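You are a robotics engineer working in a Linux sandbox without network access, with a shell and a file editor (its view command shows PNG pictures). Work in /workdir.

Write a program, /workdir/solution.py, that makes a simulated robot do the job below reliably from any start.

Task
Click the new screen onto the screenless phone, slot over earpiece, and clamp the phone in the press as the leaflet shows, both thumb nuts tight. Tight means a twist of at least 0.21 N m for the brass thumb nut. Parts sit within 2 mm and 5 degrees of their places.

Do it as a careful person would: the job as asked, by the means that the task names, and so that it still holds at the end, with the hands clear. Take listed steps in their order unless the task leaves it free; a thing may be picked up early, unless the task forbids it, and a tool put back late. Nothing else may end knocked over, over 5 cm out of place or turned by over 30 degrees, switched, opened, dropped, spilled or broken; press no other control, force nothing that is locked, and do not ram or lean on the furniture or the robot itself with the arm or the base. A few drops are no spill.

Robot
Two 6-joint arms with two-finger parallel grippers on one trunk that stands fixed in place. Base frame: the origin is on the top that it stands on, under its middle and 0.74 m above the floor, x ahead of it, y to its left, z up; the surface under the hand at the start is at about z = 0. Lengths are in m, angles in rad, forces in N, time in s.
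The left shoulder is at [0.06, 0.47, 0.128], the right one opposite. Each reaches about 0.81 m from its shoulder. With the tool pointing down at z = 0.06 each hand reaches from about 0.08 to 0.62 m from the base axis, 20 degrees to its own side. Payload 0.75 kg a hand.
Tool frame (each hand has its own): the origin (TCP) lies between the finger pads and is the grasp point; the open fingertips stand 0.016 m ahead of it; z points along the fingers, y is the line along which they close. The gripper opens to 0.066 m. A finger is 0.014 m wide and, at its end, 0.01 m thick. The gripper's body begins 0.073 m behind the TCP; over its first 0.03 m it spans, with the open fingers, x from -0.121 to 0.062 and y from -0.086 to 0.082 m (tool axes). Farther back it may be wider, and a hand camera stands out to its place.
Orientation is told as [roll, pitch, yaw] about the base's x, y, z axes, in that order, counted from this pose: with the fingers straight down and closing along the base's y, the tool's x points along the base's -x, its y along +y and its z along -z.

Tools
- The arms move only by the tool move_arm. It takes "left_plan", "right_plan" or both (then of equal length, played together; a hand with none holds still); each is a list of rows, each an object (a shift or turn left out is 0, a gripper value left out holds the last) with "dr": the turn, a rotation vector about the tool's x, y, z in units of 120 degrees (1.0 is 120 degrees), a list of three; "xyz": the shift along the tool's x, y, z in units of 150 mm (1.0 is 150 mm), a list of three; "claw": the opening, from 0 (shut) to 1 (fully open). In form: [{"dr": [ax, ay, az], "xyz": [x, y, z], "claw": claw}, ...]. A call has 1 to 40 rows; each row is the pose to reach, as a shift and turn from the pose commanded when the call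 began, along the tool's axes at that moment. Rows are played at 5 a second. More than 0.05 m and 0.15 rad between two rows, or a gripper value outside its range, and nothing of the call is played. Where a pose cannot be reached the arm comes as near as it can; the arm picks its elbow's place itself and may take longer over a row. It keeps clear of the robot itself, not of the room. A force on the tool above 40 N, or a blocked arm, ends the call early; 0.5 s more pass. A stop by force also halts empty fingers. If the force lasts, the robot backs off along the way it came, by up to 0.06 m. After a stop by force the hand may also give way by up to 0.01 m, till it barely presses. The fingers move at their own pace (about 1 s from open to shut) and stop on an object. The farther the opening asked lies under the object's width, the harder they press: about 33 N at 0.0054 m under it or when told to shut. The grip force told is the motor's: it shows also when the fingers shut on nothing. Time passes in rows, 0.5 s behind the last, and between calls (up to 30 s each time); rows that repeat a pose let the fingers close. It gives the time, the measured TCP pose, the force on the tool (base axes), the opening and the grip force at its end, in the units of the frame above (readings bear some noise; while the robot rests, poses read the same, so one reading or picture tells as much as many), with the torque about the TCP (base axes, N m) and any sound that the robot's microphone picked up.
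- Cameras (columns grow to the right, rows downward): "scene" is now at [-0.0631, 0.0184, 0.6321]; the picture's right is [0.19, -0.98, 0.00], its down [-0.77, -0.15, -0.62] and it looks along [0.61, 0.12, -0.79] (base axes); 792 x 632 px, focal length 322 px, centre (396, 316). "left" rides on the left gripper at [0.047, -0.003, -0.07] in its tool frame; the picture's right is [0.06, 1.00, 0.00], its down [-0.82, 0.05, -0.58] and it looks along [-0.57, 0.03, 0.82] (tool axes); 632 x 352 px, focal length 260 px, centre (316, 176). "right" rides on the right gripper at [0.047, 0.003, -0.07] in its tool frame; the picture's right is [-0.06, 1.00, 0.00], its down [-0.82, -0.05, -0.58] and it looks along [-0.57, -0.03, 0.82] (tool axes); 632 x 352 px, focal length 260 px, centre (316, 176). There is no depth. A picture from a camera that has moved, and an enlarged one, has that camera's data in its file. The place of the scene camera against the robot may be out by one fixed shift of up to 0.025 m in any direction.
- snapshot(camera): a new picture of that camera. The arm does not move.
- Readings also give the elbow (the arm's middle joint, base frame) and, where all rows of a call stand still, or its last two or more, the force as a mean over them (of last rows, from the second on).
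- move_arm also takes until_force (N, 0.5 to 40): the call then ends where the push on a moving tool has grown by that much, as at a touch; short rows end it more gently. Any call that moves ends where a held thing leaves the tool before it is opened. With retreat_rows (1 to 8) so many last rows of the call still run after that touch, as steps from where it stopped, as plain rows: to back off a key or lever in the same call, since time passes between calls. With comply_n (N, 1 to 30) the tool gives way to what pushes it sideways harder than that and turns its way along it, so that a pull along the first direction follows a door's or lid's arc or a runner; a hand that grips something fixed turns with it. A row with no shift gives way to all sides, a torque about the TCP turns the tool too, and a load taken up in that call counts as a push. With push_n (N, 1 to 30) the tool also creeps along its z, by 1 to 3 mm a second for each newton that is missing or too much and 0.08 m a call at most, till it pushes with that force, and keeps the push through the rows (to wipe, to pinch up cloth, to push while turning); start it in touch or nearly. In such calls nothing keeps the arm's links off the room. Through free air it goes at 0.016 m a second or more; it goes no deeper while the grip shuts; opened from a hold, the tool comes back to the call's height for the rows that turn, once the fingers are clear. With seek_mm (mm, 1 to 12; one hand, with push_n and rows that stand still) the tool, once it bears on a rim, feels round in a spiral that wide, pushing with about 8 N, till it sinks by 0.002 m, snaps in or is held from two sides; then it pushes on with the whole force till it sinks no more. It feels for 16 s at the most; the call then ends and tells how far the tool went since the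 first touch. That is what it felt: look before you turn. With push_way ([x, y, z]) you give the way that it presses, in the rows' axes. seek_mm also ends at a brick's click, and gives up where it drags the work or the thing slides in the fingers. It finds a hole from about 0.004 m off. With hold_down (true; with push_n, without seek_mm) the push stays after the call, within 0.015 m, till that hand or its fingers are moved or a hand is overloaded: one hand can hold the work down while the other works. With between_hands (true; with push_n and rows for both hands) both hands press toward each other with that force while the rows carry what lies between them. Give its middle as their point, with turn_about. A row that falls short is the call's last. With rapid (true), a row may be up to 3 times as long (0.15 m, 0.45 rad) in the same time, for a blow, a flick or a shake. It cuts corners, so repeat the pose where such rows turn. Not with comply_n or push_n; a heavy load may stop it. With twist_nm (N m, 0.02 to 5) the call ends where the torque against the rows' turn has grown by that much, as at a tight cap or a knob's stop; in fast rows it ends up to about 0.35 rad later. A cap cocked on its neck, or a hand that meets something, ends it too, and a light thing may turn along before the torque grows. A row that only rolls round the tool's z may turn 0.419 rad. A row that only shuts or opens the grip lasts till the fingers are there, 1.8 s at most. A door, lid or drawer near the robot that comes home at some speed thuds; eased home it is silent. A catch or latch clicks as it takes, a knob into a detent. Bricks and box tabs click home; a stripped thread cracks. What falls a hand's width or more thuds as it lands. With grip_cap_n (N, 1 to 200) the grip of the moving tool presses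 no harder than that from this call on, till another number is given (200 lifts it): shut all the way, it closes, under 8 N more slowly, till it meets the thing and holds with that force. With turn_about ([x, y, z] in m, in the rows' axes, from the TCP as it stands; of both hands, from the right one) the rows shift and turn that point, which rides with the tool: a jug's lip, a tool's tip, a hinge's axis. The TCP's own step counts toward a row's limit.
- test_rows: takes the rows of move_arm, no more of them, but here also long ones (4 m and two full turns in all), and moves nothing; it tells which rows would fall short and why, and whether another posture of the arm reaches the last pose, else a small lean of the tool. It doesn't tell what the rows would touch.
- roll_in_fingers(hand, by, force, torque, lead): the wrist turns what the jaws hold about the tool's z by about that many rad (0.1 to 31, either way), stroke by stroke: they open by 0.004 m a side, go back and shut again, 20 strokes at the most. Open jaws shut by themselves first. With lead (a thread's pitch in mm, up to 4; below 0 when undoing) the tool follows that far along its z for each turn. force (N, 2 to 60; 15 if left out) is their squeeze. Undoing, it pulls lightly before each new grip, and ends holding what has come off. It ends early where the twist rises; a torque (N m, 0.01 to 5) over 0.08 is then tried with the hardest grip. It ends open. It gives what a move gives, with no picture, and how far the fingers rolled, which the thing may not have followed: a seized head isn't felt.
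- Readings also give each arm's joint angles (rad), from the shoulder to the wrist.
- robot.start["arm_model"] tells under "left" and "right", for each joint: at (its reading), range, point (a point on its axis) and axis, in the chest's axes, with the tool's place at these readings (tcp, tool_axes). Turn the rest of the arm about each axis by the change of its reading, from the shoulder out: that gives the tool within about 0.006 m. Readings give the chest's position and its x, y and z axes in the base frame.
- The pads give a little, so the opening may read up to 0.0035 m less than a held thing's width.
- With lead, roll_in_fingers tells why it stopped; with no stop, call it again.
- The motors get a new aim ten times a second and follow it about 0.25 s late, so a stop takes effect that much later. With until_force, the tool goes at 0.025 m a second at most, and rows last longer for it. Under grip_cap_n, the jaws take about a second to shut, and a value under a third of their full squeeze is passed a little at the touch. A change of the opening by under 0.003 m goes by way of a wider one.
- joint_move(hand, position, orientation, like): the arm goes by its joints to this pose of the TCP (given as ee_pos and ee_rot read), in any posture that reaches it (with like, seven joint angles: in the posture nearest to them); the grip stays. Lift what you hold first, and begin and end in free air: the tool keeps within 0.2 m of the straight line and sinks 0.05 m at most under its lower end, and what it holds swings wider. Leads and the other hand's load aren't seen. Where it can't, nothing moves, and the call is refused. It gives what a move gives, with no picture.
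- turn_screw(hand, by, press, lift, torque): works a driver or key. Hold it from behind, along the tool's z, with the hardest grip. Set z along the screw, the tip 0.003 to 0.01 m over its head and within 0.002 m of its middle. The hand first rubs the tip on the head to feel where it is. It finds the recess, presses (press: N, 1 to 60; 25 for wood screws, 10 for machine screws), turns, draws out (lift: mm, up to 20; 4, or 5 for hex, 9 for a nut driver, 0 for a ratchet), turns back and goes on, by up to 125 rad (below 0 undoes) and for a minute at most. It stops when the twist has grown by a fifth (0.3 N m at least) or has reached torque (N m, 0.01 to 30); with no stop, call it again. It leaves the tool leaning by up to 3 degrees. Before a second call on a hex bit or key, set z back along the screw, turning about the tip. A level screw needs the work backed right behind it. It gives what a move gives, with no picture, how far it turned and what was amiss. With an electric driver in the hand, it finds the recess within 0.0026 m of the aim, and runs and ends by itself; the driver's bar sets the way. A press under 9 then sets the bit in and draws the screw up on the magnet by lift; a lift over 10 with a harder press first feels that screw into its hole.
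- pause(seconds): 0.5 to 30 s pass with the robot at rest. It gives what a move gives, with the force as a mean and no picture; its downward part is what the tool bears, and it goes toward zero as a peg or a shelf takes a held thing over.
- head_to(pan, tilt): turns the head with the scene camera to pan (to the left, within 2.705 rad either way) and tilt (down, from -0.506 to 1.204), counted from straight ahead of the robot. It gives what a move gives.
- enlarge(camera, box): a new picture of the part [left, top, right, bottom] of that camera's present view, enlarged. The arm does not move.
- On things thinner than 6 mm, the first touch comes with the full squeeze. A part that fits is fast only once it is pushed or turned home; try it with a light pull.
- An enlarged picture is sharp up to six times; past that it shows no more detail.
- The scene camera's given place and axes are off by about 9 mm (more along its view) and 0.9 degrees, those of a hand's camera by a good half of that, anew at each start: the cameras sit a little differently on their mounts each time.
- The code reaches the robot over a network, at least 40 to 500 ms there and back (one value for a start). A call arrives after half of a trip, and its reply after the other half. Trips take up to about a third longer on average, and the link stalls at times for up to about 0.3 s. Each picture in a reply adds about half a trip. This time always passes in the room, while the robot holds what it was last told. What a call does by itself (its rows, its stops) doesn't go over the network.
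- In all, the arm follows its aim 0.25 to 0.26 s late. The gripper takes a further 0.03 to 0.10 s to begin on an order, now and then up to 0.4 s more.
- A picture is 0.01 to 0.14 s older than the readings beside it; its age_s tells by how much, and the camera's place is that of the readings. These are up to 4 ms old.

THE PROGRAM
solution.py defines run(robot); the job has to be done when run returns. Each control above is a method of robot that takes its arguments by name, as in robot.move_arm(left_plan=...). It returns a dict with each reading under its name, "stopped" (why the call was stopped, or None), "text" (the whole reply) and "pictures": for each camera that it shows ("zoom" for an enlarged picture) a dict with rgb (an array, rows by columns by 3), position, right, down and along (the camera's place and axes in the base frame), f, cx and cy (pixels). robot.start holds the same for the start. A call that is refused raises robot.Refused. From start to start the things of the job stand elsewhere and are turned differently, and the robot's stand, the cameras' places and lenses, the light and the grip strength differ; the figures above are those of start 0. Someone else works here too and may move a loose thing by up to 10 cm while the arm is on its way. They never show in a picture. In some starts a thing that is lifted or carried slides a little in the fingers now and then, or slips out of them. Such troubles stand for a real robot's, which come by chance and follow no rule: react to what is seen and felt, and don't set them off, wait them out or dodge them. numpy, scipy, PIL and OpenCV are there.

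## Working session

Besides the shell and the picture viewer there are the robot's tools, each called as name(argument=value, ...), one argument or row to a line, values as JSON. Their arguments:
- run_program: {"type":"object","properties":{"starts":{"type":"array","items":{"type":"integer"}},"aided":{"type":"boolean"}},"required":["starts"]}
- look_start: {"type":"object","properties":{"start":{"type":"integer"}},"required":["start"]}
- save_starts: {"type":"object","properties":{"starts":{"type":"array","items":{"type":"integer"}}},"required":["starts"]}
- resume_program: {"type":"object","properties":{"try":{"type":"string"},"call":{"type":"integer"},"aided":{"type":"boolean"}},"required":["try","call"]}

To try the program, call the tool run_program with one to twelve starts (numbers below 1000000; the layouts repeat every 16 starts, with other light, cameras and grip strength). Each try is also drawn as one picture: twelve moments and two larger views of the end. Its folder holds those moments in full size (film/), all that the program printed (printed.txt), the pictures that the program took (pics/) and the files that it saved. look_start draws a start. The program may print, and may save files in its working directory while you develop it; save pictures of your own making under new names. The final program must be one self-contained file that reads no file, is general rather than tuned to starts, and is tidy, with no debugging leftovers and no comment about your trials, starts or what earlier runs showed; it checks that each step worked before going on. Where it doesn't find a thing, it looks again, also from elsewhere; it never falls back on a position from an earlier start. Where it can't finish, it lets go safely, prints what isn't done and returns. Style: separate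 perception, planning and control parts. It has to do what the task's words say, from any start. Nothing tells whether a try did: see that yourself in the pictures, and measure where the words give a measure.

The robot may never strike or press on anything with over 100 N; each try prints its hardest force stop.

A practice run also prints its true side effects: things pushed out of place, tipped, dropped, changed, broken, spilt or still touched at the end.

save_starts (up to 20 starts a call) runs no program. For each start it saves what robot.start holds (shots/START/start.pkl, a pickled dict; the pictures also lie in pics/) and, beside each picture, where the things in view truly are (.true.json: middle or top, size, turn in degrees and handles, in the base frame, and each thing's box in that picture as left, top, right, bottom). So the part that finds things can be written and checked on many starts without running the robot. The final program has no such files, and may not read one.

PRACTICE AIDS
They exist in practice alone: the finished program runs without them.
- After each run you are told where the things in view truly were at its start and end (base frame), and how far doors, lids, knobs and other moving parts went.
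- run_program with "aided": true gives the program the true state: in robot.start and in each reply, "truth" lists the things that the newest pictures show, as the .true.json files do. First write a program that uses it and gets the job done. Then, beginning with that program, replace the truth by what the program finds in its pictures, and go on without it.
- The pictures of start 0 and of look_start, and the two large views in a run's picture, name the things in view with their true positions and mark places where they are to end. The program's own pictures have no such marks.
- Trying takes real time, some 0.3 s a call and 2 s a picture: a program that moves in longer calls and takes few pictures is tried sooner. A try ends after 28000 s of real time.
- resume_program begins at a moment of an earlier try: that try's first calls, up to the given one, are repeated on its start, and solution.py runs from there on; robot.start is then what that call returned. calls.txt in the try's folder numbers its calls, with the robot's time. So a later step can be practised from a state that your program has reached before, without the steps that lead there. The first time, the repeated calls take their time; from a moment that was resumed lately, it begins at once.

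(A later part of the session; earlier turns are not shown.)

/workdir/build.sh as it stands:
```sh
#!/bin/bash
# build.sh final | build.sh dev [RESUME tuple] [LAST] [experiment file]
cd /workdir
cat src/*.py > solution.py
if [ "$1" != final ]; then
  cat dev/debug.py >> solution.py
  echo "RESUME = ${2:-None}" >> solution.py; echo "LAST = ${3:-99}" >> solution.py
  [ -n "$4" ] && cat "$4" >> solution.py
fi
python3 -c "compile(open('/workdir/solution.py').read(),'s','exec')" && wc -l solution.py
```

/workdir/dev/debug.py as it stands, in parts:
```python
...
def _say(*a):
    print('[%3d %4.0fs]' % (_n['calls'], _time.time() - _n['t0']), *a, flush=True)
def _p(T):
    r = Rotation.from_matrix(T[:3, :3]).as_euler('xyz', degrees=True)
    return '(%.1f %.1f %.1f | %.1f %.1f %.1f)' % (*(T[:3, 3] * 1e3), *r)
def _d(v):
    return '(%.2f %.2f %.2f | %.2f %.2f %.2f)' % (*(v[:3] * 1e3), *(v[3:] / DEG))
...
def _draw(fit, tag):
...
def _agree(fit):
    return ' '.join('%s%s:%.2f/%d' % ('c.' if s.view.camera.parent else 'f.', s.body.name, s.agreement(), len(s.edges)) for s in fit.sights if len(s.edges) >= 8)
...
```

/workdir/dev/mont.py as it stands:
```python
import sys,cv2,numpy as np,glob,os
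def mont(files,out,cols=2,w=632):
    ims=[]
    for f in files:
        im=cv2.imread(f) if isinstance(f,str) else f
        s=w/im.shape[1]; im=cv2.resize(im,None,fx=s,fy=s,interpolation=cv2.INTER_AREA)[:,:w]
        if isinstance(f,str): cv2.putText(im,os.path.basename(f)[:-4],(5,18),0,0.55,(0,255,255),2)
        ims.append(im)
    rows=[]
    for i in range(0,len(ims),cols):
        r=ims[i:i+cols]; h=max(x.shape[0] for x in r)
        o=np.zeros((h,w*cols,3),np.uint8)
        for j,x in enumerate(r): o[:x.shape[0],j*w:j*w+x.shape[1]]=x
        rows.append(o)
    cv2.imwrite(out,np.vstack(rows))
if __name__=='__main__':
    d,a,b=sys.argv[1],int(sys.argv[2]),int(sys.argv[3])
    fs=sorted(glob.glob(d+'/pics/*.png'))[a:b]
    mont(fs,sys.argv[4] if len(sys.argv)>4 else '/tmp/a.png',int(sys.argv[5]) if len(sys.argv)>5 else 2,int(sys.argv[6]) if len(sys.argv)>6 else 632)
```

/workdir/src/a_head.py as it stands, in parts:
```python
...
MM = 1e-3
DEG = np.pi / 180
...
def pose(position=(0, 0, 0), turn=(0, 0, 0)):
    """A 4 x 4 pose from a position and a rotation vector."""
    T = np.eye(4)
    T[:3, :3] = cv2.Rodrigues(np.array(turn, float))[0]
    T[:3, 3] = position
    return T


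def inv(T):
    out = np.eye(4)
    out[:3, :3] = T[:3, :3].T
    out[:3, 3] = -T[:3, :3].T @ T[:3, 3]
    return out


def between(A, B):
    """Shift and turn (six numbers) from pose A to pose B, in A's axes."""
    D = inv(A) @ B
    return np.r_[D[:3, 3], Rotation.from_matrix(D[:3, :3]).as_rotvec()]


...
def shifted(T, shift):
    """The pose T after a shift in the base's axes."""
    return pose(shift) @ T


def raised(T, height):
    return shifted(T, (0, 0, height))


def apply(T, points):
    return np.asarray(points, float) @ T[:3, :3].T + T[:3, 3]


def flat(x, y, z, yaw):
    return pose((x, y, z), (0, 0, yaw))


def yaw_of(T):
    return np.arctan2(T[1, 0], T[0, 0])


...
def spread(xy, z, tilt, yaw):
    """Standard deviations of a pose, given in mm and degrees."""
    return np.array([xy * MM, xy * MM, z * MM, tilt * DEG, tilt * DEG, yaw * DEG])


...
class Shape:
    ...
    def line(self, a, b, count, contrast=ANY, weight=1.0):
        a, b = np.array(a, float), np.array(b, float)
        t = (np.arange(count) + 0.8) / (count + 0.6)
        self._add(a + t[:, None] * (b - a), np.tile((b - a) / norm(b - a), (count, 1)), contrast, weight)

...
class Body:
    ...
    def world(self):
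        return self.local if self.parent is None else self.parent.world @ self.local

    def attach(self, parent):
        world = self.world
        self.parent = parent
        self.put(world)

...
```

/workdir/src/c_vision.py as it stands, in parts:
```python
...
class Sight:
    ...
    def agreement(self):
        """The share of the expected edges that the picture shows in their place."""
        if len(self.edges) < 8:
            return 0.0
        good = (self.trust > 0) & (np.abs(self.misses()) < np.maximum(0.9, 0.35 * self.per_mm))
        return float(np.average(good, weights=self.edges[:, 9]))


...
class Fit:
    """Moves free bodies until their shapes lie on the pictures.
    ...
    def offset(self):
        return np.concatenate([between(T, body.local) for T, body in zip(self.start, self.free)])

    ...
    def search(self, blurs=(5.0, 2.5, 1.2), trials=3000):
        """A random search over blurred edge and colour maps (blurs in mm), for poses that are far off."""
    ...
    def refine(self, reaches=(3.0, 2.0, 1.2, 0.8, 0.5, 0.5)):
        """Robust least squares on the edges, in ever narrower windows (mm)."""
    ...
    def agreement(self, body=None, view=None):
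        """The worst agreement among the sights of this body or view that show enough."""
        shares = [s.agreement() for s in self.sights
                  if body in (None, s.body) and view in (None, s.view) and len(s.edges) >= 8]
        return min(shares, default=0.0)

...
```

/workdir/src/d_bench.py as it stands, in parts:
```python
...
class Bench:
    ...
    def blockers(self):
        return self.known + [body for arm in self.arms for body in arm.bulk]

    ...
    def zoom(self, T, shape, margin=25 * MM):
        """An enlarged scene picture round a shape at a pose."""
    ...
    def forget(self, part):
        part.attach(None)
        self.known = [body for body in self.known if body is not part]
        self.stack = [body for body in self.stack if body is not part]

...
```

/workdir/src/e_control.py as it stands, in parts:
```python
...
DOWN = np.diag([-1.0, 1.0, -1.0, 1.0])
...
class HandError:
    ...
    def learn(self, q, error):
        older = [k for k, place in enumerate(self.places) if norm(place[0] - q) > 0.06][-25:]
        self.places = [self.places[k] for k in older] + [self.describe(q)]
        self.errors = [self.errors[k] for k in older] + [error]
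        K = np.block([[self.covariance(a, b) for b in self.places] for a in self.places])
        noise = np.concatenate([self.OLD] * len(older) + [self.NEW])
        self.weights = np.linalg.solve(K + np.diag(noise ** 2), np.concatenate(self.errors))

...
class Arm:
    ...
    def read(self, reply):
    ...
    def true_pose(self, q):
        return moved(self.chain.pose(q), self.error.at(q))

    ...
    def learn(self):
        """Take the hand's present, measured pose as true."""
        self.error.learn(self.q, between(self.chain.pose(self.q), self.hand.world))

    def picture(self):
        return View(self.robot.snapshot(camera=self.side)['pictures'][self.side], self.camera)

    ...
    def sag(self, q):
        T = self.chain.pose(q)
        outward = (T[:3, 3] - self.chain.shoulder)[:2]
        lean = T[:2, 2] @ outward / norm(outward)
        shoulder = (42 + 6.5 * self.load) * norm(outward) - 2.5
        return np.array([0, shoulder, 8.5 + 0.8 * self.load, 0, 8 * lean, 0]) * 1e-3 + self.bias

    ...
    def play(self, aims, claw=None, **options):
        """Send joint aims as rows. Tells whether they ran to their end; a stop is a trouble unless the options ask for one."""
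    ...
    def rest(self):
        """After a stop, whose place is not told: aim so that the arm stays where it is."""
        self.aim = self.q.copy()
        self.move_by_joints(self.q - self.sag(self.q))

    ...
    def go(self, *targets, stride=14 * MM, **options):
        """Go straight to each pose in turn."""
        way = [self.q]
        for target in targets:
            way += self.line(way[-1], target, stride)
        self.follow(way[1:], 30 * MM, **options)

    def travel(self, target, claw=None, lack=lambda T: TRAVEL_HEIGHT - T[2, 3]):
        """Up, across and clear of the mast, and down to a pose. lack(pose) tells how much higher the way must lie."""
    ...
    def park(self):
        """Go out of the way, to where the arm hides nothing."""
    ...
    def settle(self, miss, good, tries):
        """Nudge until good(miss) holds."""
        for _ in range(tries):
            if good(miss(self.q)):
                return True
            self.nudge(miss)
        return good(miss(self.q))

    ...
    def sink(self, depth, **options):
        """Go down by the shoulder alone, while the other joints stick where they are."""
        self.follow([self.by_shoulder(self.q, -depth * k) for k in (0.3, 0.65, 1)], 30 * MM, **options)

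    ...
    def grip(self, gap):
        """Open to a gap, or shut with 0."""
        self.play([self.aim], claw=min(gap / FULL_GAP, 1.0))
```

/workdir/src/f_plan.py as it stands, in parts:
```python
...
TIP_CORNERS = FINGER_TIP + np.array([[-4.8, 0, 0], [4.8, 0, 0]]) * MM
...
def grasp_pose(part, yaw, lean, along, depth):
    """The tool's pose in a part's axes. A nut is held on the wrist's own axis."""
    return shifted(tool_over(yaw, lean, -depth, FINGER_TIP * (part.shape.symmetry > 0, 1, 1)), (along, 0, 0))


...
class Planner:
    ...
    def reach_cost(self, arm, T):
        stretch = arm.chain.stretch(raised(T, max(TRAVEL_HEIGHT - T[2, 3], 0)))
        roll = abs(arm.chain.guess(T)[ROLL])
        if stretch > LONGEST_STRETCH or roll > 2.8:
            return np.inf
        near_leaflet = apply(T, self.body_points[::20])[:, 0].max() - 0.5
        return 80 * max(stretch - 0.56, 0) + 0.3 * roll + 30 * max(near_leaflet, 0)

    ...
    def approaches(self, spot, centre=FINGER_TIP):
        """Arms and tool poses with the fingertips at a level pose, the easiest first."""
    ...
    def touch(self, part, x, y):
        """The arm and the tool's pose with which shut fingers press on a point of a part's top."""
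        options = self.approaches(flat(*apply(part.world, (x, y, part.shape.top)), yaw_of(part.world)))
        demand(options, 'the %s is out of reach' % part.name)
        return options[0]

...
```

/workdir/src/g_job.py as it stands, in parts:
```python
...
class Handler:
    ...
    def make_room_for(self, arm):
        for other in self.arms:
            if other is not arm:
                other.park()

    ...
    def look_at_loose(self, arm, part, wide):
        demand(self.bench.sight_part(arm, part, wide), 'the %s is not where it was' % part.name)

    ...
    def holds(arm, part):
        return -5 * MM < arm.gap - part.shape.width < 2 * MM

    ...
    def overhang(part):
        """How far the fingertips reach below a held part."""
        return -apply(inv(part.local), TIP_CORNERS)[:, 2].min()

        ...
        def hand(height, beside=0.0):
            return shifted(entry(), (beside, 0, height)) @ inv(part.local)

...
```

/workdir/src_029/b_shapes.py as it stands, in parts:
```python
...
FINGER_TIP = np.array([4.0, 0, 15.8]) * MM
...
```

View /tmp/a.png

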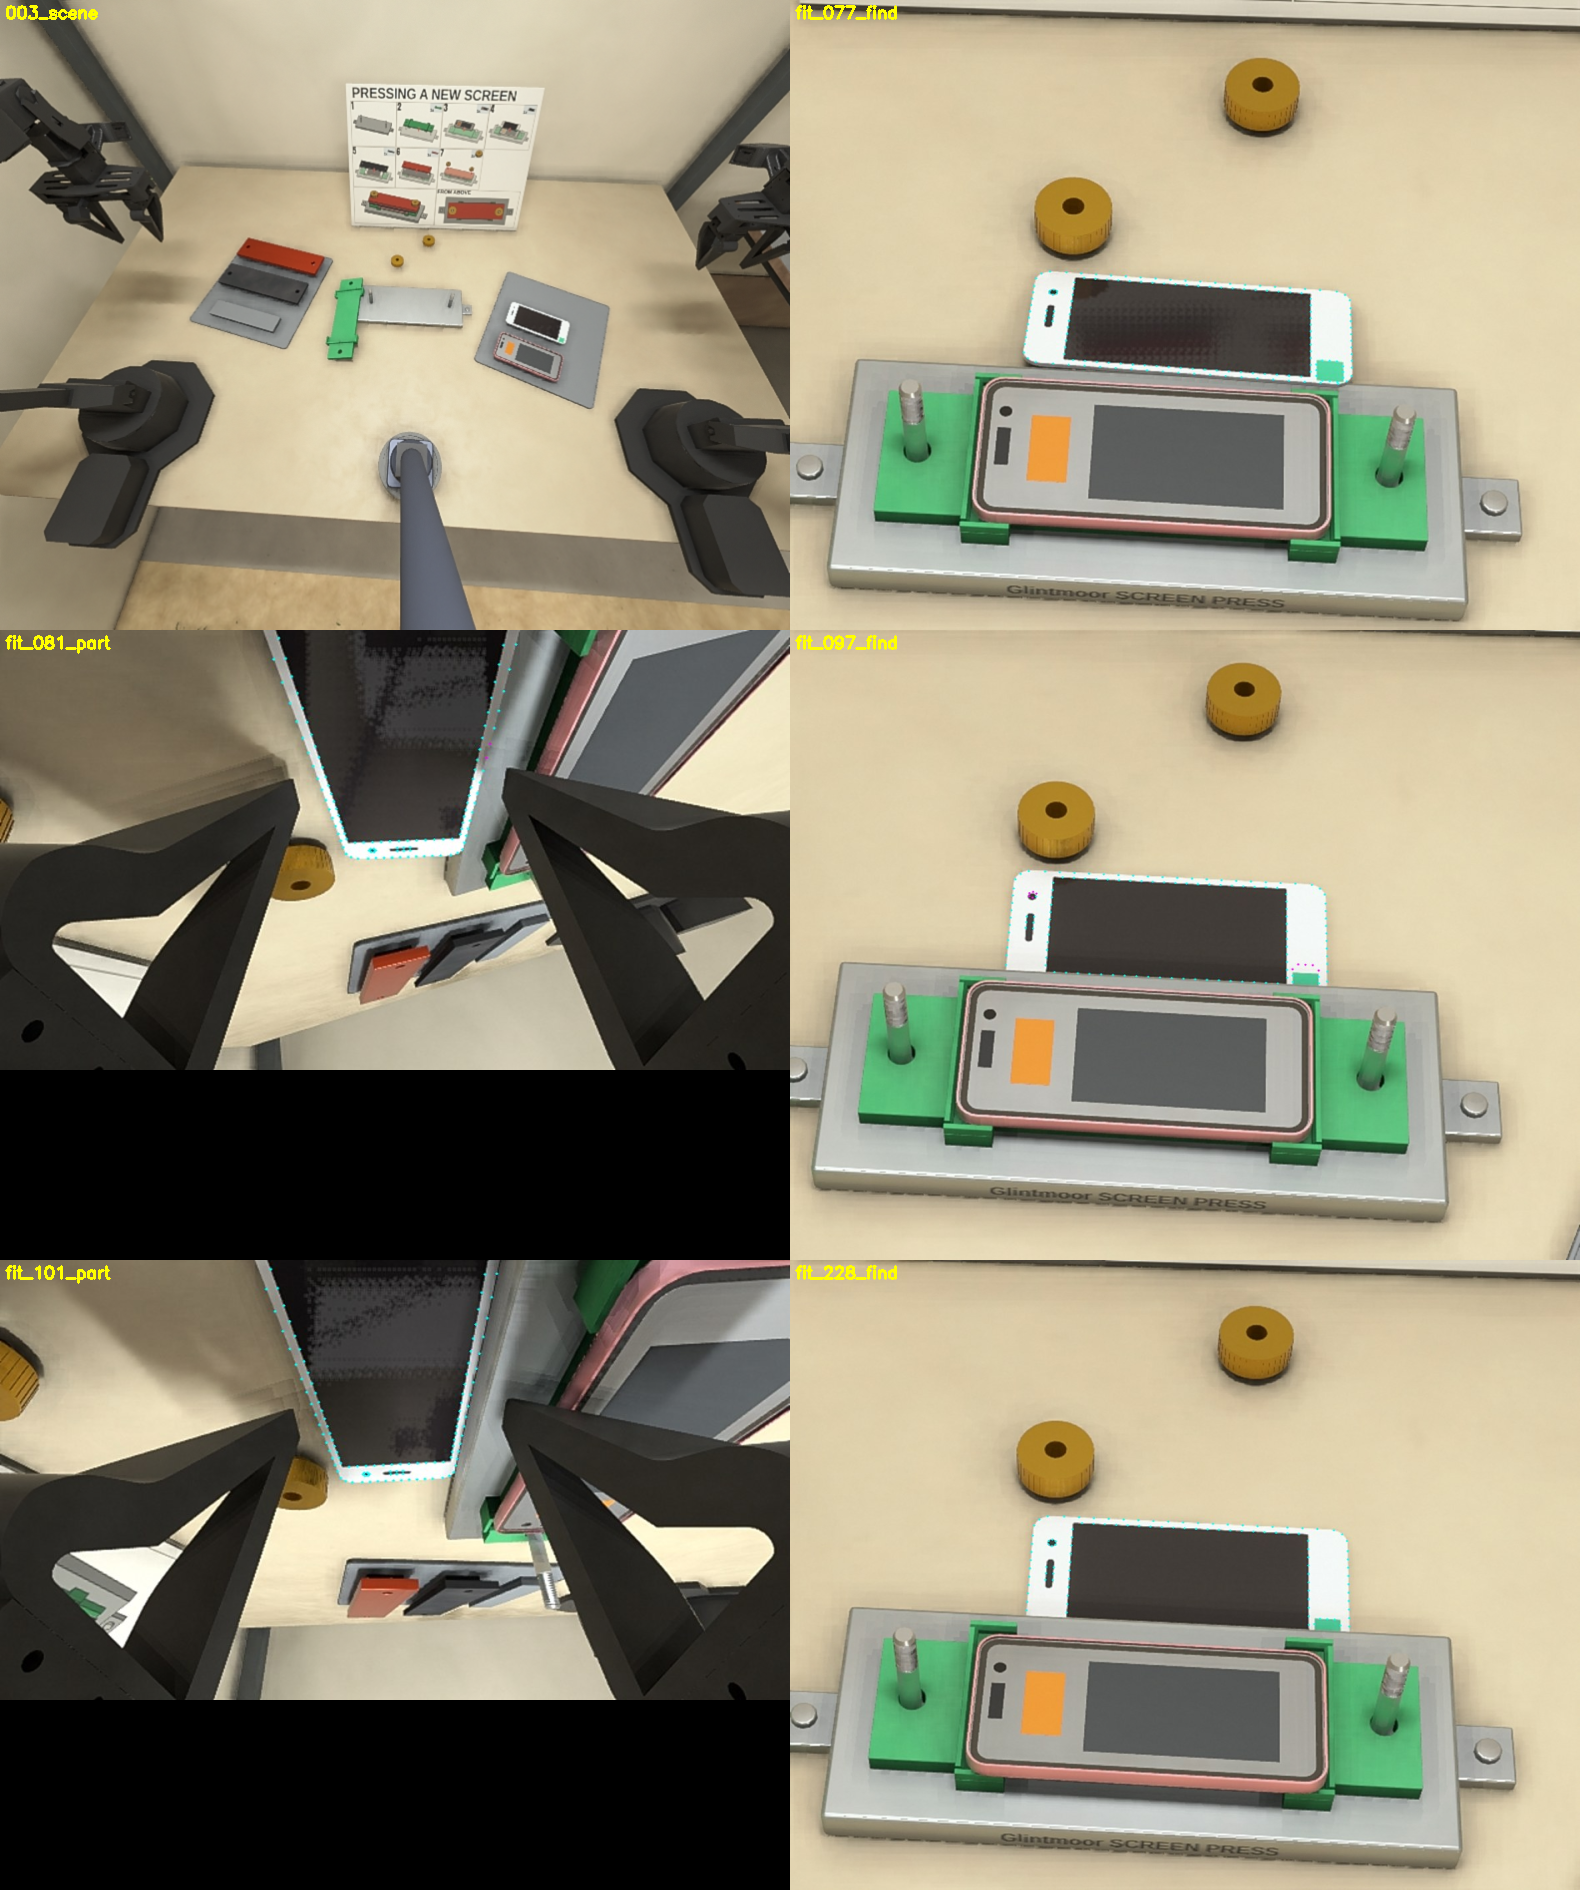

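```bash
cd /workdir; cat > dev/exp17.py <<'E'
def experiment(job):
    b, h, pl = job.bench, job.handler, job.planner
    part = b.screen
    for a in job.arms:
        a.read(job.robot.start); a.parked = False; a.rest(); a.parked = True
    b.forget(part); b.known.append(part)
    part.local = flat(0.396, -0.001, 0, -90.6 * DEG)
    def look(arm, tag):
        v = arm.picture(); T = part.local.copy()
        if tag == 'first':
            f = Fit([(v, b.press), (v, b.mould), (v, b.phone)], {arm.hand: spread(4, 4, 1.5, 1.5)}, b.blockers()).search().refine(); _say('press', _agree(f), _d(f.offset())); arm.learn()
        f = Fit([(v, part)], {part: spread(8, 1, 1, 6)}, b.blockers()).search((8, 4, 2)).refine(); _draw(f, tag)
        _say('LOOK', tag, 'agree %.2f' % f.agreement(), _p(part.world), 'moved', (part.world - T)[:3, 3] * 1e3)
    arm, T = pl.touch(part, 0, 0)
    _say(arm.side, _p(T @ DOWN))
    arm.travel(raised(T, 60 * MM), claw=1.0); look(arm, 'first')
    for way, mode in (((0.02, 0), 'sink'), ((0, -0.03), 'push')):
        T = [o for o in pl.approaches(flat(*apply(part.world, (0, 0, part.shape.top)), yaw_of(part.world))) if o[0] is arm][0][1]
        arm.go(raised(T, 4 * MM), claw=0.0); arm.grip(0)
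        if mode == 'sink':
            arm.go(raised(T, -5 * MM), shifted(T, (*way, -5 * MM)), stride=4 * MM)
        else:
            try:
                wayq = arm.line(arm.q, shifted(arm.hand.world, (*way, 0)), 3 * MM)
                aims = [arm.aim] * 5 + [q - arm.sag(q) for q in wayq] + [wayq[-1] - arm.sag(wayq[-1])] * 2
                arm.play(aims, push_n=4, push_way=(arm.chain.pose(arm.aim)[2, :3] * -1).tolist())
                _say(arm.reply['text'][:600]); arm.rest()
            except Trouble as t: _say('TROUBLE', t)
        arm.go(raised(arm.hand.world, 15 * MM)); arm.go(raised(T, 60 * MM), claw=1.0); look(arm, mode)
        part.local = part.local.copy()
    for k, press in enumerate((3, 1.5, 5)):
        g = min((grasp_pose(part, y, 0, 0, 0) for y in (0, np.pi)), key=lambda g: pl.reach_cost(arm, part.world @ g))
        if k == 1: g = min((grasp_pose(part, y, l * DEG, 0, 0) for y in (0, np.pi) for l in (-25, 25)), key=lambda g: pl.reach_cost(arm, part.world @ g))
        arm.travel(raised(part.world @ g, 40 * MM), claw=1.0); h.look_at_loose(arm, part, True)
        arm.go(raised(part.world @ g, 7 * MM)); h.look_at_loose(arm, part, False)
        def miss(q):
            T = inv(part.world) @ arm.true_pose(q)
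            return np.r_[(apply(T, FINGER_TIP) - apply(raised(g, 5 * MM), FINGER_TIP)) * (0.3, 1, 0.4), 0.1 * between(g, T)[3:] * (2, 0.4, 0.4)]
        arm.settle(miss, lambda m: np.abs(m).max() < 1.3 * MM, 5)
        arm.sink(apply(inv(part.world) @ arm.hand.world, TIP_CORNERS)[:, 2].min() + press * MM, rest=False)
        _say('tips', apply(inv(part.world) @ arm.hand.world, TIP_CORNERS)[:, 2] * 1e3)
        arm.grip(0); _say('GAP', arm.gap * 1e3)
        if h.holds(arm, part):
            part.attach(arm.hand); T0 = part.local.copy()
            try:
                arm.go(raised(arm.hand.world, 15 * MM)); v = arm.picture()
                f = Fit([(v, part)], {part: spread(3, 3, 3, 3)}, b.blockers()).search((5, 2.5, 1.2)).refine(); _draw(f, 'held')
                _say('HELD agree %.2f' % f.agreement(), _d(between(T0, part.local)), 'overhang %.2f' % (h.overhang(part) * 1e3), 'gap', arm.gap)
                arm.go(raised(arm.hand.world, -13 * MM))
            except Trouble as t: _say('TROUBLE', t)
            part.attach(None)
        arm.grip(0.066); arm.go(raised(arm.hand.world, 35 * MM)); part.local = flat(*part.world[:2, 3], 0, yaw_of(part.world)); look(arm, 'after')
E
./build.sh dev "('031_start6',3,97)" 99 dev/exp17.py; sed -n 86,99p runs/031_start6/calls.txt
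```

```text
2220 solution.py
86 148.5 s move_arm
87 150.1 s move_arm
88 156.4 s move_arm
89 157.2 s joint_move
90 157.3 s snapshot
91 160.0 s enlarge
92 160.8 s enlarge
93 161.8 s enlarge
94 163.2 s enlarge
95 164.7 s enlarge
96 166.1 s enlarge
97 168.0 s enlarge
98 179.5 s move_arm
99 179.6 s snapshot
```

resume_program(
  try="031_start6",
  call=90,
)

```text
start 6: the program ran to its end; ended at 220 s after 32 calls; force stops 1, the hardest at 40 N; side effects: none; picture: runs/032_start6/film.png
truly, at the start (base frame, m): green phone mould middle [0.283, 0.144, 0.014], turned -180.0 degrees; screenless pink phone middle [0.211, -0.224, 0.018], turned -112.0 degrees; black press pad middle [0.353, 0.338, 0.018], turned -104.0 degrees; red pressure plate middle [0.433, 0.319, 0.019], turned -104.0 degrees; new white screen middle [0.291, -0.256, 0.015], turned -112.0 degrees; brass thumb nut middle [0.511, -0.029, 0.008], turned 33.0 degrees; brass thumb nut middle [0.442, 0.045, 0.008], turned -119.0 degrees; grey screen mat middle [0.275, -0.274, 0.007], turned -112.0 degrees; grey press mat middle [0.351, 0.339, 0.007], turned -104.0 degrees; screen press leaflet middle [0.657, -0.039, 0.133], turned -89.0 degrees
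truly, at the end (base frame, m): green phone mould middle [0.32, 0.011, 0.02], turned 90.0 degrees; screenless pink phone middle [0.32, 0.01, 0.026], turned -90.0 degrees; black press pad middle [0.353, 0.338, 0.018], turned -104.0 degrees; red pressure plate middle [0.433, 0.319, 0.019], turned -104.0 degrees; new white screen middle [0.394, -0.018, 0.001], turned -90.0 degrees; brass thumb nut middle [0.511, -0.029, 0.008], turned 33.0 degrees; brass thumb nut middle [0.442, 0.045, 0.008], turned -119.0 degrees; grey press mat middle [0.351, 0.339, 0.007], turned -104.0 degrees; grey screen mat middle [0.275, -0.274, 0.007], turned -112.0 degrees
-3.6 3.0 -88.2) lag [  0.  -17.7   1.5  -0.    4.9  -5.4] F [-4.1, -6.6, 3.3] Tz 0.04 gap 65.5
[120  261s]     r nudge 3 rows; at (402.3 -19.8 25.5 | -3.8 2.9 -88.1) lag [ -0.4 -14.3  -5.1   1.1  10.7  -9.5] F [-4.9, -6.3, 4.7] Tz 0.11 gap 65.5
[121  263s]     r nudge 3 rows; at (402.4 -19.7 25.4 | -3.9 2.9 -88.1) lag [ -0.4 -13.9  -4.6   1.1  11.   -7.9] F [-4.0, -6.5, 4.5] Tz 0.1 gap 65.5
[122  265s]     r nudge 3 rows; at (402.5 -19.5 25.4 | -3.9 3.0 -87.9) lag [ -0.3 -16.3   0.7   1.2   5.9 -11.4] F [-0.5, -1.4, 12.5] Tz 0.18 gap 65.8
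[123  266s]     r nudge 3 rows; at (402.4 -19.7 25.4 | -3.8 2.7 -88.2) lag [  1.3 -14.6  -1.6   2.2   2.5  -3.5] F [0.3, 0.5, 8.7] Tz 0.12 gap 66.0
[124  267s]     r sink 5 rows; at (402.5 -19.6 25.3 | -4.0 2.8 -88.2) lag [ -0.9 -44.7  -4.2   2.5   3.3  -1.3] F [-6.0, -10.4, 20.3] Tz 0.16 gap 65.9
[124  267s] tips [14.07 14.16]
[125  269s]     move_arm stopped: stopped in row 1 (right hand): the force on the tool passed its limit at 40 N (the readings are from after the stop); the commanded pose is now the measured one ['stopped in row 1 (right hand): the force on the tool passed its limit at 40 N (the readings are from after the stop); the commanded pose is now the measured one']
Traceback (most recent call last):
  File "solution.py", line 2154, in run
    if 'experiment' in globals(): first = experiment(job)
                                          ~~~~~~~~~~^^^^^
  File "solution.py", line 2210, in experiment
    arm.grip(0); _say('GAP', arm.gap * 1e3)
    ~~~~~~~~^^^
  File "solution.py", line 1293, in grip
    self.play([self.aim], claw=min(gap / FULL_GAP, 1.0))
    ~~~~~~~~~^^^^^^^^^^^^^^^^^^^^^^^^^^^^^^^^^^^^^^^^^^^
  File "solution.py", line 2078, in g
    out = f(self, *a, **k)
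  File "solution.py", line 1153, in play
    demand(options, 'the %s arm was %s' % (self.side, stop.split(';')[0]))
    ~~~~~~^^^^^^^^^^^^^^^^^^^^^^^^^^^^^^^^^^^^^^^^^^^^^^^^^^^^^^^^^^^^^^^^
  File "solution.py", line 704, in demand
    raise Trouble(complaint)
<run_path>.Trouble: the right arm was stopped in row 1 (right hand): the force on the tool passed its limit at 40 N (the readings are from after the stop)

[127  271s]     r grip/withdraw 1 rows; at (394.7 -16.7 26.0 | -4.4 2.2 -85.8) lag [ 0.4 -0.5  0.  -0.6  1.2  2.6] F [-2.5, -2.5, -0.1] Tz 0.04 gap 44.3
[128  277s]     r travel 36 rows; at (301.6 -471.4 219.4 | -0.2 -0.2 -0.2) lag [-2.   3.4 -0.6 -3.8 -5.7  1.2] F [1.9, 0.3, 1.4] Tz -0.01 gap 44.3
SOUNDS [] calls 129 real 278
```

```bash
cd /workdir; cut -c1-260 runs/032_start6/printed.txt | head -50; python3 -c "
import sys,glob; sys.path.insert(0,'dev')
from mont import mont
mont(sorted(glob.glob('runs/032_start6/fit*.jpg')),'/tmp/a.png',2,700)"
```

```text
[ 99  201s] right (395.9 -1.2 19.5 | 0.0 -15.0 59.4)
[100  207s]     r travel 26 rows; at (393.6 -1.6 80.3 | 0.1 -15.0 59.6) lag [ 2.2 -7.5 11.   1.8 -3.7 -1.8] F [-3.6, -3.4, -1.8] Tz 0.0 gap 66.0
[101  210s] press c.press:0.47/19 c.mould:1.00/11 c.phone:0.99/108 (-0.47 -0.29 -0.39 | -0.03 0.19 0.09)
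[101  211s] LOOK first agree 0.67 (380.0 1.9 -0.4 | -0.5 -0.1 -86.8) moved [-16.01   2.86  -0.36]
[102  215s]     r go 7 rows; at (384.7 1.7 29.5 | -0.0 -15.8 62.7) lag [-7.1 -7.1 -7.1  0.9  0.2  1.9] F [-0.8, -0.9, 4.8] Tz 0.01 gap 0.0
[103  216s]     r grip/experiment 1 rows; at (384.8 1.8 29.7 | -0.0 -15.8 62.7) lag [-7.2 -6.8 -8.3  1.2  1.2  0.6] F [0.1, -0.7, 4.4] Tz 0.01 gap 0.0
[104  221s]     r go 12 rows; at (398.0 8.6 26.2 | 0.1 -16.5 63.4) lag [  8.3 -15.3  -9.2   5.2  -1.3   3.3] F [-0.2, 1.3, 7.0] Tz 0.01 gap 0.0
[105  223s]     r go 5 rows; at (398.5 8.8 41.4 | 0.0 -16.6 63.3) lag [-0.4 -0.3  0.4 -0.2 -2.9  0.4] F [0.0, -1.0, 0.5] Tz 0.01 gap 0.0
[106  226s]     r go 6 rows; at (380.4 0.9 76.6 | -0.0 -14.8 63.1) lag [-1.1  2.9  3.1 -1.3 -2.9  0.2] F [1.8, 1.4, -1.0] Tz 0.01 gap 66.1
[107  228s] LOOK sink agree 0.69 (397.6 13.0 -4.6 | -6.7 -0.2 -90.4) moved [17.59 11.14 -4.27]
[108  231s]     r go 7 rows; at (398.5 11.8 19.6 | -0.2 -20.1 59.4) lag [-0.4  1.6 -3.9 -6.  -0.6  6.5] F [0.6, -0.2, -0.9] Tz -0.02 gap 0.0
[109  232s]     r grip/experiment 1 rows; at (398.4 11.9 19.7 | -0.2 -20.1 59.4) lag [-0.1  1.5 -4.1 -6.1 -0.3  6.9] F [0.1, 0.8, -1.8] Tz -0.03 gap 0.0
[110  238s]     r experiment/run 18 rows; at (399.3 -8.6 18.9 | -0.3 -22.0 59.9) lag [  8.5  11.3  -9.8   4.6 -33.9  -3.1] F [4.5, 6.4, 5.7] Tz 0.02 gap 0.0
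[110  238s] clock: 184.8
left_ee_pos: [0.2995, 0.4695, 0.2168]
left_ee_rot: [-0.002, 0.007, -0.003]
left_force: [-0.1, -0.2, 1.2]
left_mean force: [-0.09, -0.03, -0.1]
left_torque: [-0.02, 0.01, -0.02]
left_finger_gap: 0.0582
left_gripper_force: 0.1
left_joint angles: [0.0, -0.389, 0.0, 2.0, 0.002, 1.539, -0.005]
left_elbow: [-0.0018, 0.4702, 0.4278]
right_ee_pos: [0.398, -0.0131, 0.0223]
right_ee_rot: [0.044, -0.388, 0.96]
right_force: [4.5, 6.4, 5.7]
right_mean force: [3.98, 6.87, 5.89]
right_torque: [-0.03, 0.01, 0.02]
right_finger_gap: 0.0
right_gripper_force: 23.5
right_joint angles: [0.913, 0.621, 0
[112  241s]     r go 4 rows; at (400.8 -7.5 34.8 | -0.5 -22.2 60.0) lag [ 0.1  2.6 -6.5 -3.8 -0.3  0.8] F [1.8, 2.7, -0.3] Tz 0.0 gap 0.0
[113  242s]     r go 6 rows; at (396.6 10.5 75.3 | -0.1 -20.1 59.6) lag [-0.2 -5.3  9.6 -1.1 -5.8 -0.4] F [-1.3, -1.9, -0.7] Tz 0.02 gap 65.6
[114  244s] LOOK push agree 0.86 (400.5 -15.9 -4.4 | -4.1 2.2 -88.7) moved [  2.96 -28.88   0.21]
[115  252s]     r travel 34 rows; at (401.4 -19.9 50.9 | -4.1 2.3 -88.7) lag [ 0.3  0.1  0.6  2.3 -1.9  1.2] F [0.3, 0.1, 0.0] Tz -0.01 gap 65.6
[116  255s] part screen True {} hand moved (-1.98 6.30 4.32 | 3.28 1.70 -1.49) err (1.31 9.48 8.01 | 2.16 0.41 -4.94)
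[116  255s]        c.screen:0.93/111
[116  255s]        tip in part [-0.62  2.11 35.43]
[117  257s]     r go 5 rows; at (403.2 -20.9 25.2 | -3.6 2.7 -88.2) lag [ -2.  -15.2   5.2  -1.5  -1.3  -9.7] F [2.0, 2.2, 7.9] Tz 0.13 gap 66.0
[118  258s] part screen True {} hand moved (1.16 -0.93 -0.24 | 0.06 0.29 -0.16) err (2.56 7.46 7.63 | 1.98 0.60 -5.09)
[118  258s]        c.screen:0.94/111
[118  258s]        tip in part [-1.46 -0.45 14.36]
[119  260s]     r nudge 3 rows; at (402.1 -19.9 25.5 | -3.6 3.0 -88.2) lag [  0.  -17.7   1.5  -0.    4.9  -5.4] F [-4.1, -6.6, 3.3] Tz 0.04 gap 65.5
[120  261s]     r nudge 3 rows; at (402.3 -19.8 25.5 | -3.8 2.9 -88.1) lag [ -0.4 -14.3  -5.1   1.1  10.7  -9.5] F [-4.9, -6.3, 4.7] Tz 0.11 gap 65.5
[121  263s]     r nudge 3 rows; at (402.4 -19.7 25.4 | -3.9 2.9 -88.1) lag [ -0.4 -13.9  -4.6   1.1  11.   -7.9] F [-4.0, -6.5, 4.5] Tz 0.1 gap 65.5
[122  265s]     r nudge 3 rows; at (402.5 -19.5 25.4 | -3.9 3.0 -87.9) lag [ -0.3 -16.3   0.7   1.2   5.9 -11.4] F [-0.5, -1.4, 12.5] Tz 0.18 gap 65.8
[123  266s]     r nudge 3 rows; at (402.4 -19.7 25.4 | -3.8 2.7 -88.2) lag [  1.3 -14.6  -1.6   2.2   2.5  -3.5] F [0.3, 0.5, 8.7] Tz 0.12 gap 66.0
[124  267s]     r sink 5 rows; at (402.5 -19.6 25.3 | -4.0 2.8 -88.2) lag [ -0.9 -44.7  -4.2   2.5   3.3  -1.3] F [-6.0, -10.4, 20.3] Tz 0.16 gap 65.9
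[124  267s] tips [14.07 14.16]
[125  269s]     move_arm stopped: stopped in row 1 (right hand): the force on the tool passed its limit at 40 N (the readings are from after the stop); the commanded pose is now the measured one ['stopped in row 1 (right hand): the force on the tool passed its
```

View /tmp/a.png

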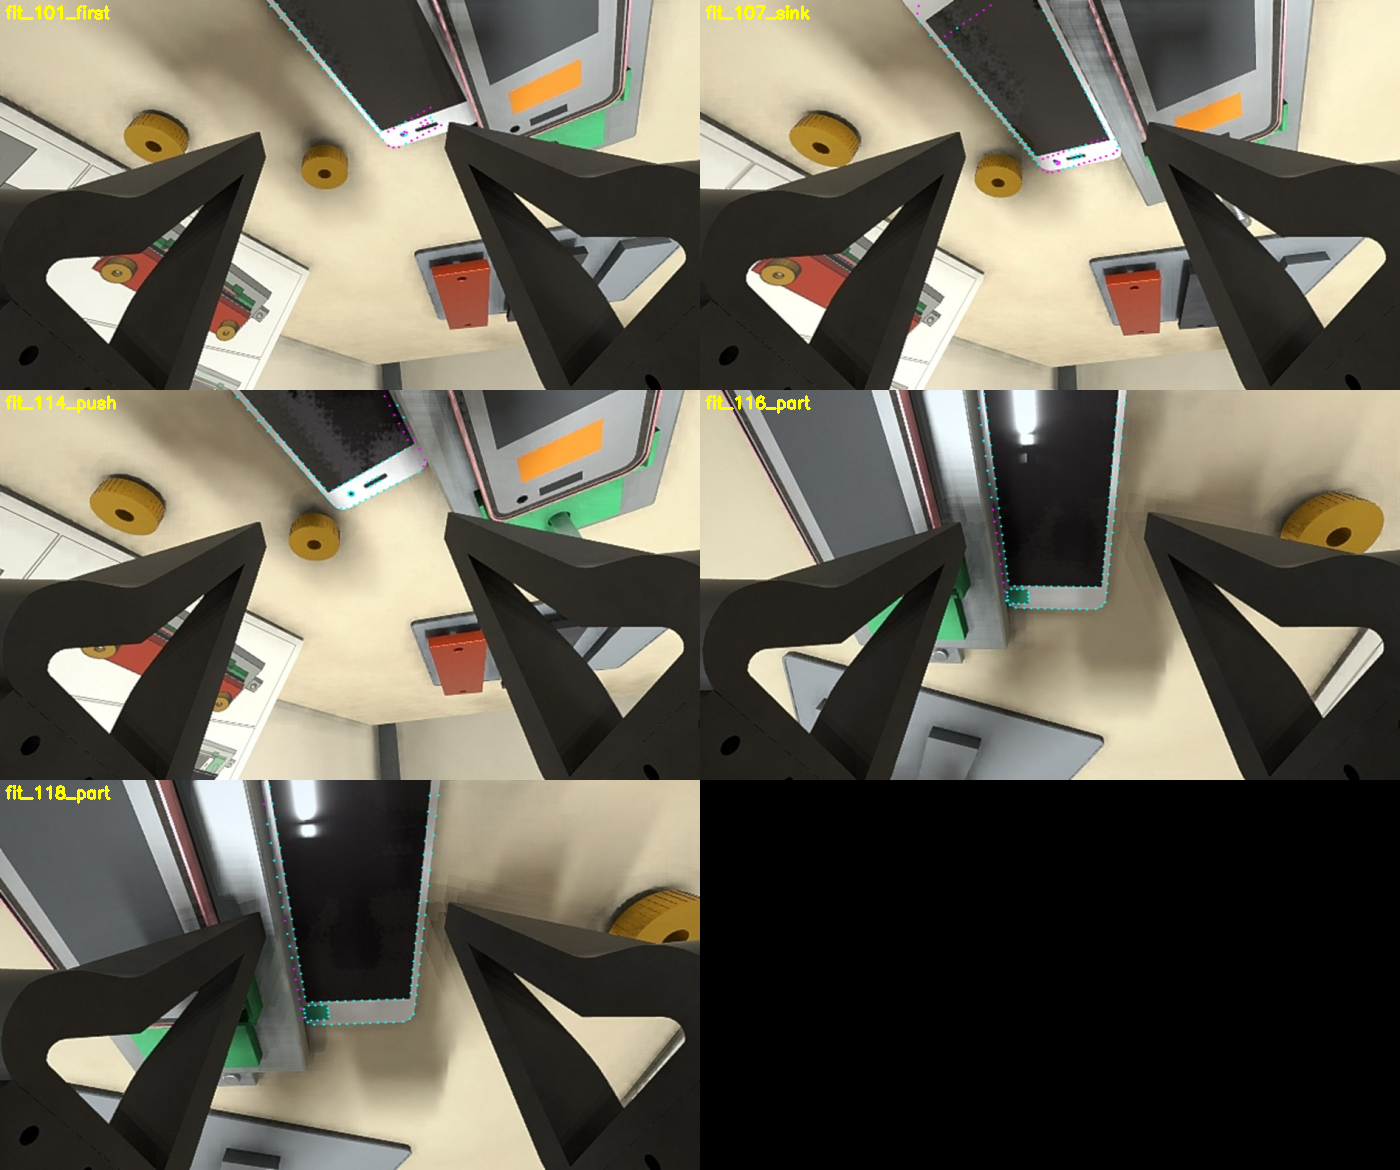

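```bash
cd /workdir; tail -4 runs/032_start6/calls.txt; cat > dev/exp18.py <<'E'
def experiment(job):
    b, h, pl = job.bench, job.handler, job.planner
    part = b.screen
    for a in job.arms:
        a.read(job.robot.start); a.parked = False; a.rest(); a.parked = True
    b.forget(part); b.known.append(part)
    part.local = flat(0.397, -0.017, 0, -90.6 * DEG)
    def far(tag):
        T = part.local.copy(); v = b.zoom(T, part.shape, 40 * MM)
        f = Fit([(v, part)], {part: spread(10, 0.5, 0.3, 6)}, b.blockers()).search((8, 4, 2)).refine(); _draw(f, tag)
        _say('FAR', tag, 'agree %.2f' % f.agreement(), _p(part.world), 'moved', (part.world - T)[:3, 3] * 1e3)
    far('first')
    for way, mode in (((0.02, -0.04), 'push'), ((0.01, -0.04), 'sink')):
        arm, T = pl.touch(part, 0, 0)
        _say(arm.side, _p(T @ DOWN)); h.make_room_for(arm)
        arm.travel(raised(T, 30 * MM), claw=0.0); arm.go(raised(T, 4 * MM))
        if mode == 'sink':
            arm.go(raised(T, -5 * MM), stride=4 * MM); p0 = apply(arm.hand.world, FINGER_TIP)
            arm.go(shifted(T, (*way, -5 * MM)), stride=3 * MM)
        else:
            p0 = apply(arm.hand.world, FINGER_TIP)
            wayq = arm.line(arm.q, shifted(arm.hand.world, (*way, 0)), 3 * MM)
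            aims = [arm.aim] * 5 + [q - arm.sag(q) for q in wayq] + [wayq[-1] - arm.sag(wayq[-1])] * 2
            arm.play(aims, push_n=3, push_way=(arm.chain.pose(arm.aim)[2, :3] * -1).tolist())
        _say('TIP moved', (apply(arm.hand.world, FINGER_TIP) - p0) * 1e3, 'to', apply(arm.hand.world, FINGER_TIP) * 1e3)
        if mode == 'push': arm.rest()
        arm.go(raised(arm.hand.world, 15 * MM)); arm.park()
        part.local = shifted(part.local, (way[0] * 0.7, way[1] * 0.7, 0)); far(mode)
    for k, press in enumerate((3, 3, 1.5)):
        g = min((grasp_pose(part, y, 0, 0, 0) for y in (0, np.pi)), key=lambda g: pl.reach_cost(arm, part.world @ g))
        if k == 1: g = min((grasp_pose(part, y, l * DEG, 0, 0) for y in (0, np.pi) for l in (-25, 25)), key=lambda g: pl.reach_cost(arm, part.world @ g))
        arm.travel(raised(part.world @ g, 40 * MM), claw=1.0); h.look_at_loose(arm, part, True)
        arm.go(raised(part.world @ g, 7 * MM)); h.look_at_loose(arm, part, False)
        def miss(q):
            T = inv(part.world) @ arm.true_pose(q)
            return np.r_[(apply(T, FINGER_TIP) - apply(raised(g, 5 * MM), FINGER_TIP)) * (0.3, 1, 0.4), 0.1 * between(g, T)[3:] * (2, 0.4, 0.4)]
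        arm.settle(miss, lambda m: np.abs(m).max() < 1.3 * MM, 5)
        arm.sink(apply(inv(part.world) @ arm.hand.world, TIP_CORNERS)[:, 2].min() + press * MM, rest=False)
        tips = apply(inv(part.world) @ arm.hand.world, TIP_CORNERS)[:, 2] * 1e3
        _say('tips', tips)
        if tips.min() > 3: return
        arm.grip(0); _say('GAP', arm.gap * 1e3)
        if h.holds(arm, part):
            part.attach(arm.hand); T0 = part.local.copy()
            try:
                arm.go(raised(arm.hand.world, 15 * MM)); v = arm.picture()
                f = Fit([(v, part)], {part: spread(3, 3, 3, 3)}, b.blockers()).search((5, 2.5, 1.2)).refine(); _draw(f, 'held')
                _say('HELD agree %.2f' % f.agreement(), _d(between(T0, part.local)), 'overhang %.2f' % (h.overhang(part) * 1e3), 'gap', arm.gap)
                arm.go(raised(arm.hand.world, -13 * MM))
            except Trouble as t: _say('TROUBLE', t)
            part.attach(None)
        arm.grip(0.066); arm.go(raised(arm.hand.world, 35 * MM)); part.local = flat(*part.world[:2, 3], 0, yaw_of(part.world))
E
./build.sh dev "('031_start6',3,122)" 99 dev/exp18.py
```

```text
119 210.0 s joint_move
120 211.0 s move_arm
121 219.5 s move_arm
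122 220.3 s joint_move
2220 solution.py
```

resume_program(
  try="032_start6",
  call=122,
)

```text
start 6: the program ran to its end; ended at 318 s after 52 calls; force stops 1, the hardest at 40 N; side effects: none; picture: runs/033_start6/film.png
truly, at the start (base frame, m): green phone mould middle [0.283, 0.144, 0.014], turned -180.0 degrees; screenless pink phone middle [0.211, -0.224, 0.018], turned -112.0 degrees; black press pad middle [0.353, 0.338, 0.018], turned -104.0 degrees; red pressure plate middle [0.433, 0.319, 0.019], turned -104.0 degrees; new white screen middle [0.291, -0.256, 0.015], turned -112.0 degrees; brass thumb nut middle [0.511, -0.029, 0.008], turned 33.0 degrees; brass thumb nut middle [0.442, 0.045, 0.008], turned -119.0 degrees; grey screen mat middle [0.275, -0.274, 0.007], turned -112.0 degrees; grey press mat middle [0.351, 0.339, 0.007], turned -104.0 degrees; screen press leaflet middle [0.657, -0.039, 0.133], turned -89.0 degrees
truly, at the end (base frame, m): green phone mould middle [0.32, 0.01, 0.02], turned 90.0 degrees; screenless pink phone middle [0.32, 0.01, 0.026], turned -90.0 degrees; black press pad middle [0.353, 0.338, 0.018], turned -104.0 degrees; red pressure plate middle [0.433, 0.319, 0.019], turned -104.0 degrees; new white screen middle [0.422, -0.072, 0.001], turned -91.0 degrees; brass thumb nut middle [0.511, -0.029, 0.008], turned 33.0 degrees; brass thumb nut middle [0.442, 0.045, 0.008], turned -119.0 degrees; screen press leaflet middle [0.657, -0.039, 0.133], turned -89.0 degrees; grey screen mat middle [0.275, -0.274, 0.007], turned -112.0 degrees; grey press mat middle [0.351, 0.339, 0.007], turned -104.0 degrees
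0.3] F [2.4, -0.2, 5.3] Tz 0.11 gap 55.4
[158  180s] GAP 55.4
[159  182s]     r go 4 rows; at (421.3 -73.3 33.3 | -0.2 -24.8 89.8) lag [ 0.4 -0.2 -2.9 -6.9  0.6  4.2] F [-0.2, -0.4, -2.1] Tz -0.05 gap 55.4
[160  184s] HELD agree 0.97 (-0.75 1.45 -0.01 | -0.02 -0.02 -0.39) overhang 0.32 gap 0.0554
[161  186s]     r go 3 rows; at (421.9 -73.4 19.8 | -0.1 -24.8 89.5) lag [-0.6  1.8 -1.7 -0.4 -0.   3.4] F [-0.2, -0.2, -0.7] Tz -0.04 gap 55.4
[162  188s]     r grip/experiment 1 rows; at (422.2 -73.3 19.9 | -0.3 -24.9 89.5) lag [-0.1  0.4  0.8 -1.4 -5.2  4.2] F [1.8, 2.1, -0.7] Tz 0.04 gap 66.1
[163  189s]     r go 5 rows; at (422.7 -73.4 55.7 | -0.4 -24.9 89.4) lag [-0.4 -1.2 -0.5 -1.  -0.8  3.1] F [-0.5, 0.9, 0.0] Tz -0.01 gap 66.1
[164  193s]     r travel 14 rows; at (421.5 -66.9 55.2 | -0.1 0.2 89.2) lag [ 1.  -1.9  5.6 -3.5 -2.   3.8] F [-2.9, -3.2, -0.8] Tz 0.01 gap 66.1
[165  194s] part screen True {} hand moved (-0.25 1.05 -0.00 | 0.43 0.29 -0.10) err (-3.75 -0.31 2.60 | 1.69 1.72 -3.80)
[165  194s]        c.screen:0.98/110
[165  194s]        tip in part [ 0.64 -1.41 39.41]
[166  196s]     r go 5 rows; at (421.8 -66.0 22.4 | 0.1 0.2 89.4) lag [ 0.6  3.2 -4.4 -0.6  4.9 -1.2] F [-2.5, -3.4, -2.2] Tz 0.06 gap 66.1
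[167  198s] part screen True {} hand moved (-0.20 -0.22 0.16 | 0.02 0.10 -0.03) err (-3.95 -0.47 2.86 | 1.64 1.77 -3.96)
[167  198s]        c.screen:1.00/110
[167  198s]        tip in part [-0.23 -0.03  6.45]
[168  200s]     r sink 5 rows; at (421.5 -66.7 16.4 | 0.5 0.8 89.5) lag [ -0.1 -19.2  -1.1  -0.9   0.5   0. ] F [-1.0, -0.6, 6.7] Tz -0.05 gap 66.0
[168  200s] tips [0.64 0.77]
[169  202s]     r grip/experiment 1 rows; at (423.1 -67.0 16.2 | 0.2 0.6 89.5) lag [ -2.2 -19.3  -0.   -2.2  -5.3  -1.9] F [-2.1, -3.6, 5.5] Tz 0.02 gap 55.3
[169  202s] GAP 55.300000000000004
[170  204s]     r go 4 rows; at (423.1 -67.5 28.9 | 0.4 0.7 89.5) lag [-0.6  3.6  1.2  0.2 -1.7 -1.5] F [4.3, 3.2, -0.3] Tz 0.02 gap 55.3
[171  206s] HELD agree 0.99 (0.07 1.04 0.09 | 0.08 0.22 0.07) overhang -0.24 gap 0.0553
[172  208s]     r go 3 rows; at (423.4 -67.1 16.3 | 0.2 0.7 89.5) lag [ 0.3 -0.5 -0.6 -0.8 -1.3  1.4] F [-0.8, -1.0, -1.0] Tz 0.01 gap 55.3
[173  210s]     r grip/experiment 1 rows; at (421.5 -68.2 16.9 | 0.8 1.2 89.4) lag [ 1.1  1.  -5.   0.5 14.5  3.3] F [-2.1, -2.4, -1.7] Tz -0.03 gap 66.1
[174  212s]     r go 5 rows; at (421.1 -69.1 50.8 | 0.7 1.1 89.4) lag [-0.4 -4.9 12.7 -0.8 -9.4 -0.3] F [2.6, 3.1, -0.1] Tz -0.01 gap 66.1
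SOUNDS [] calls 174 real 212
```

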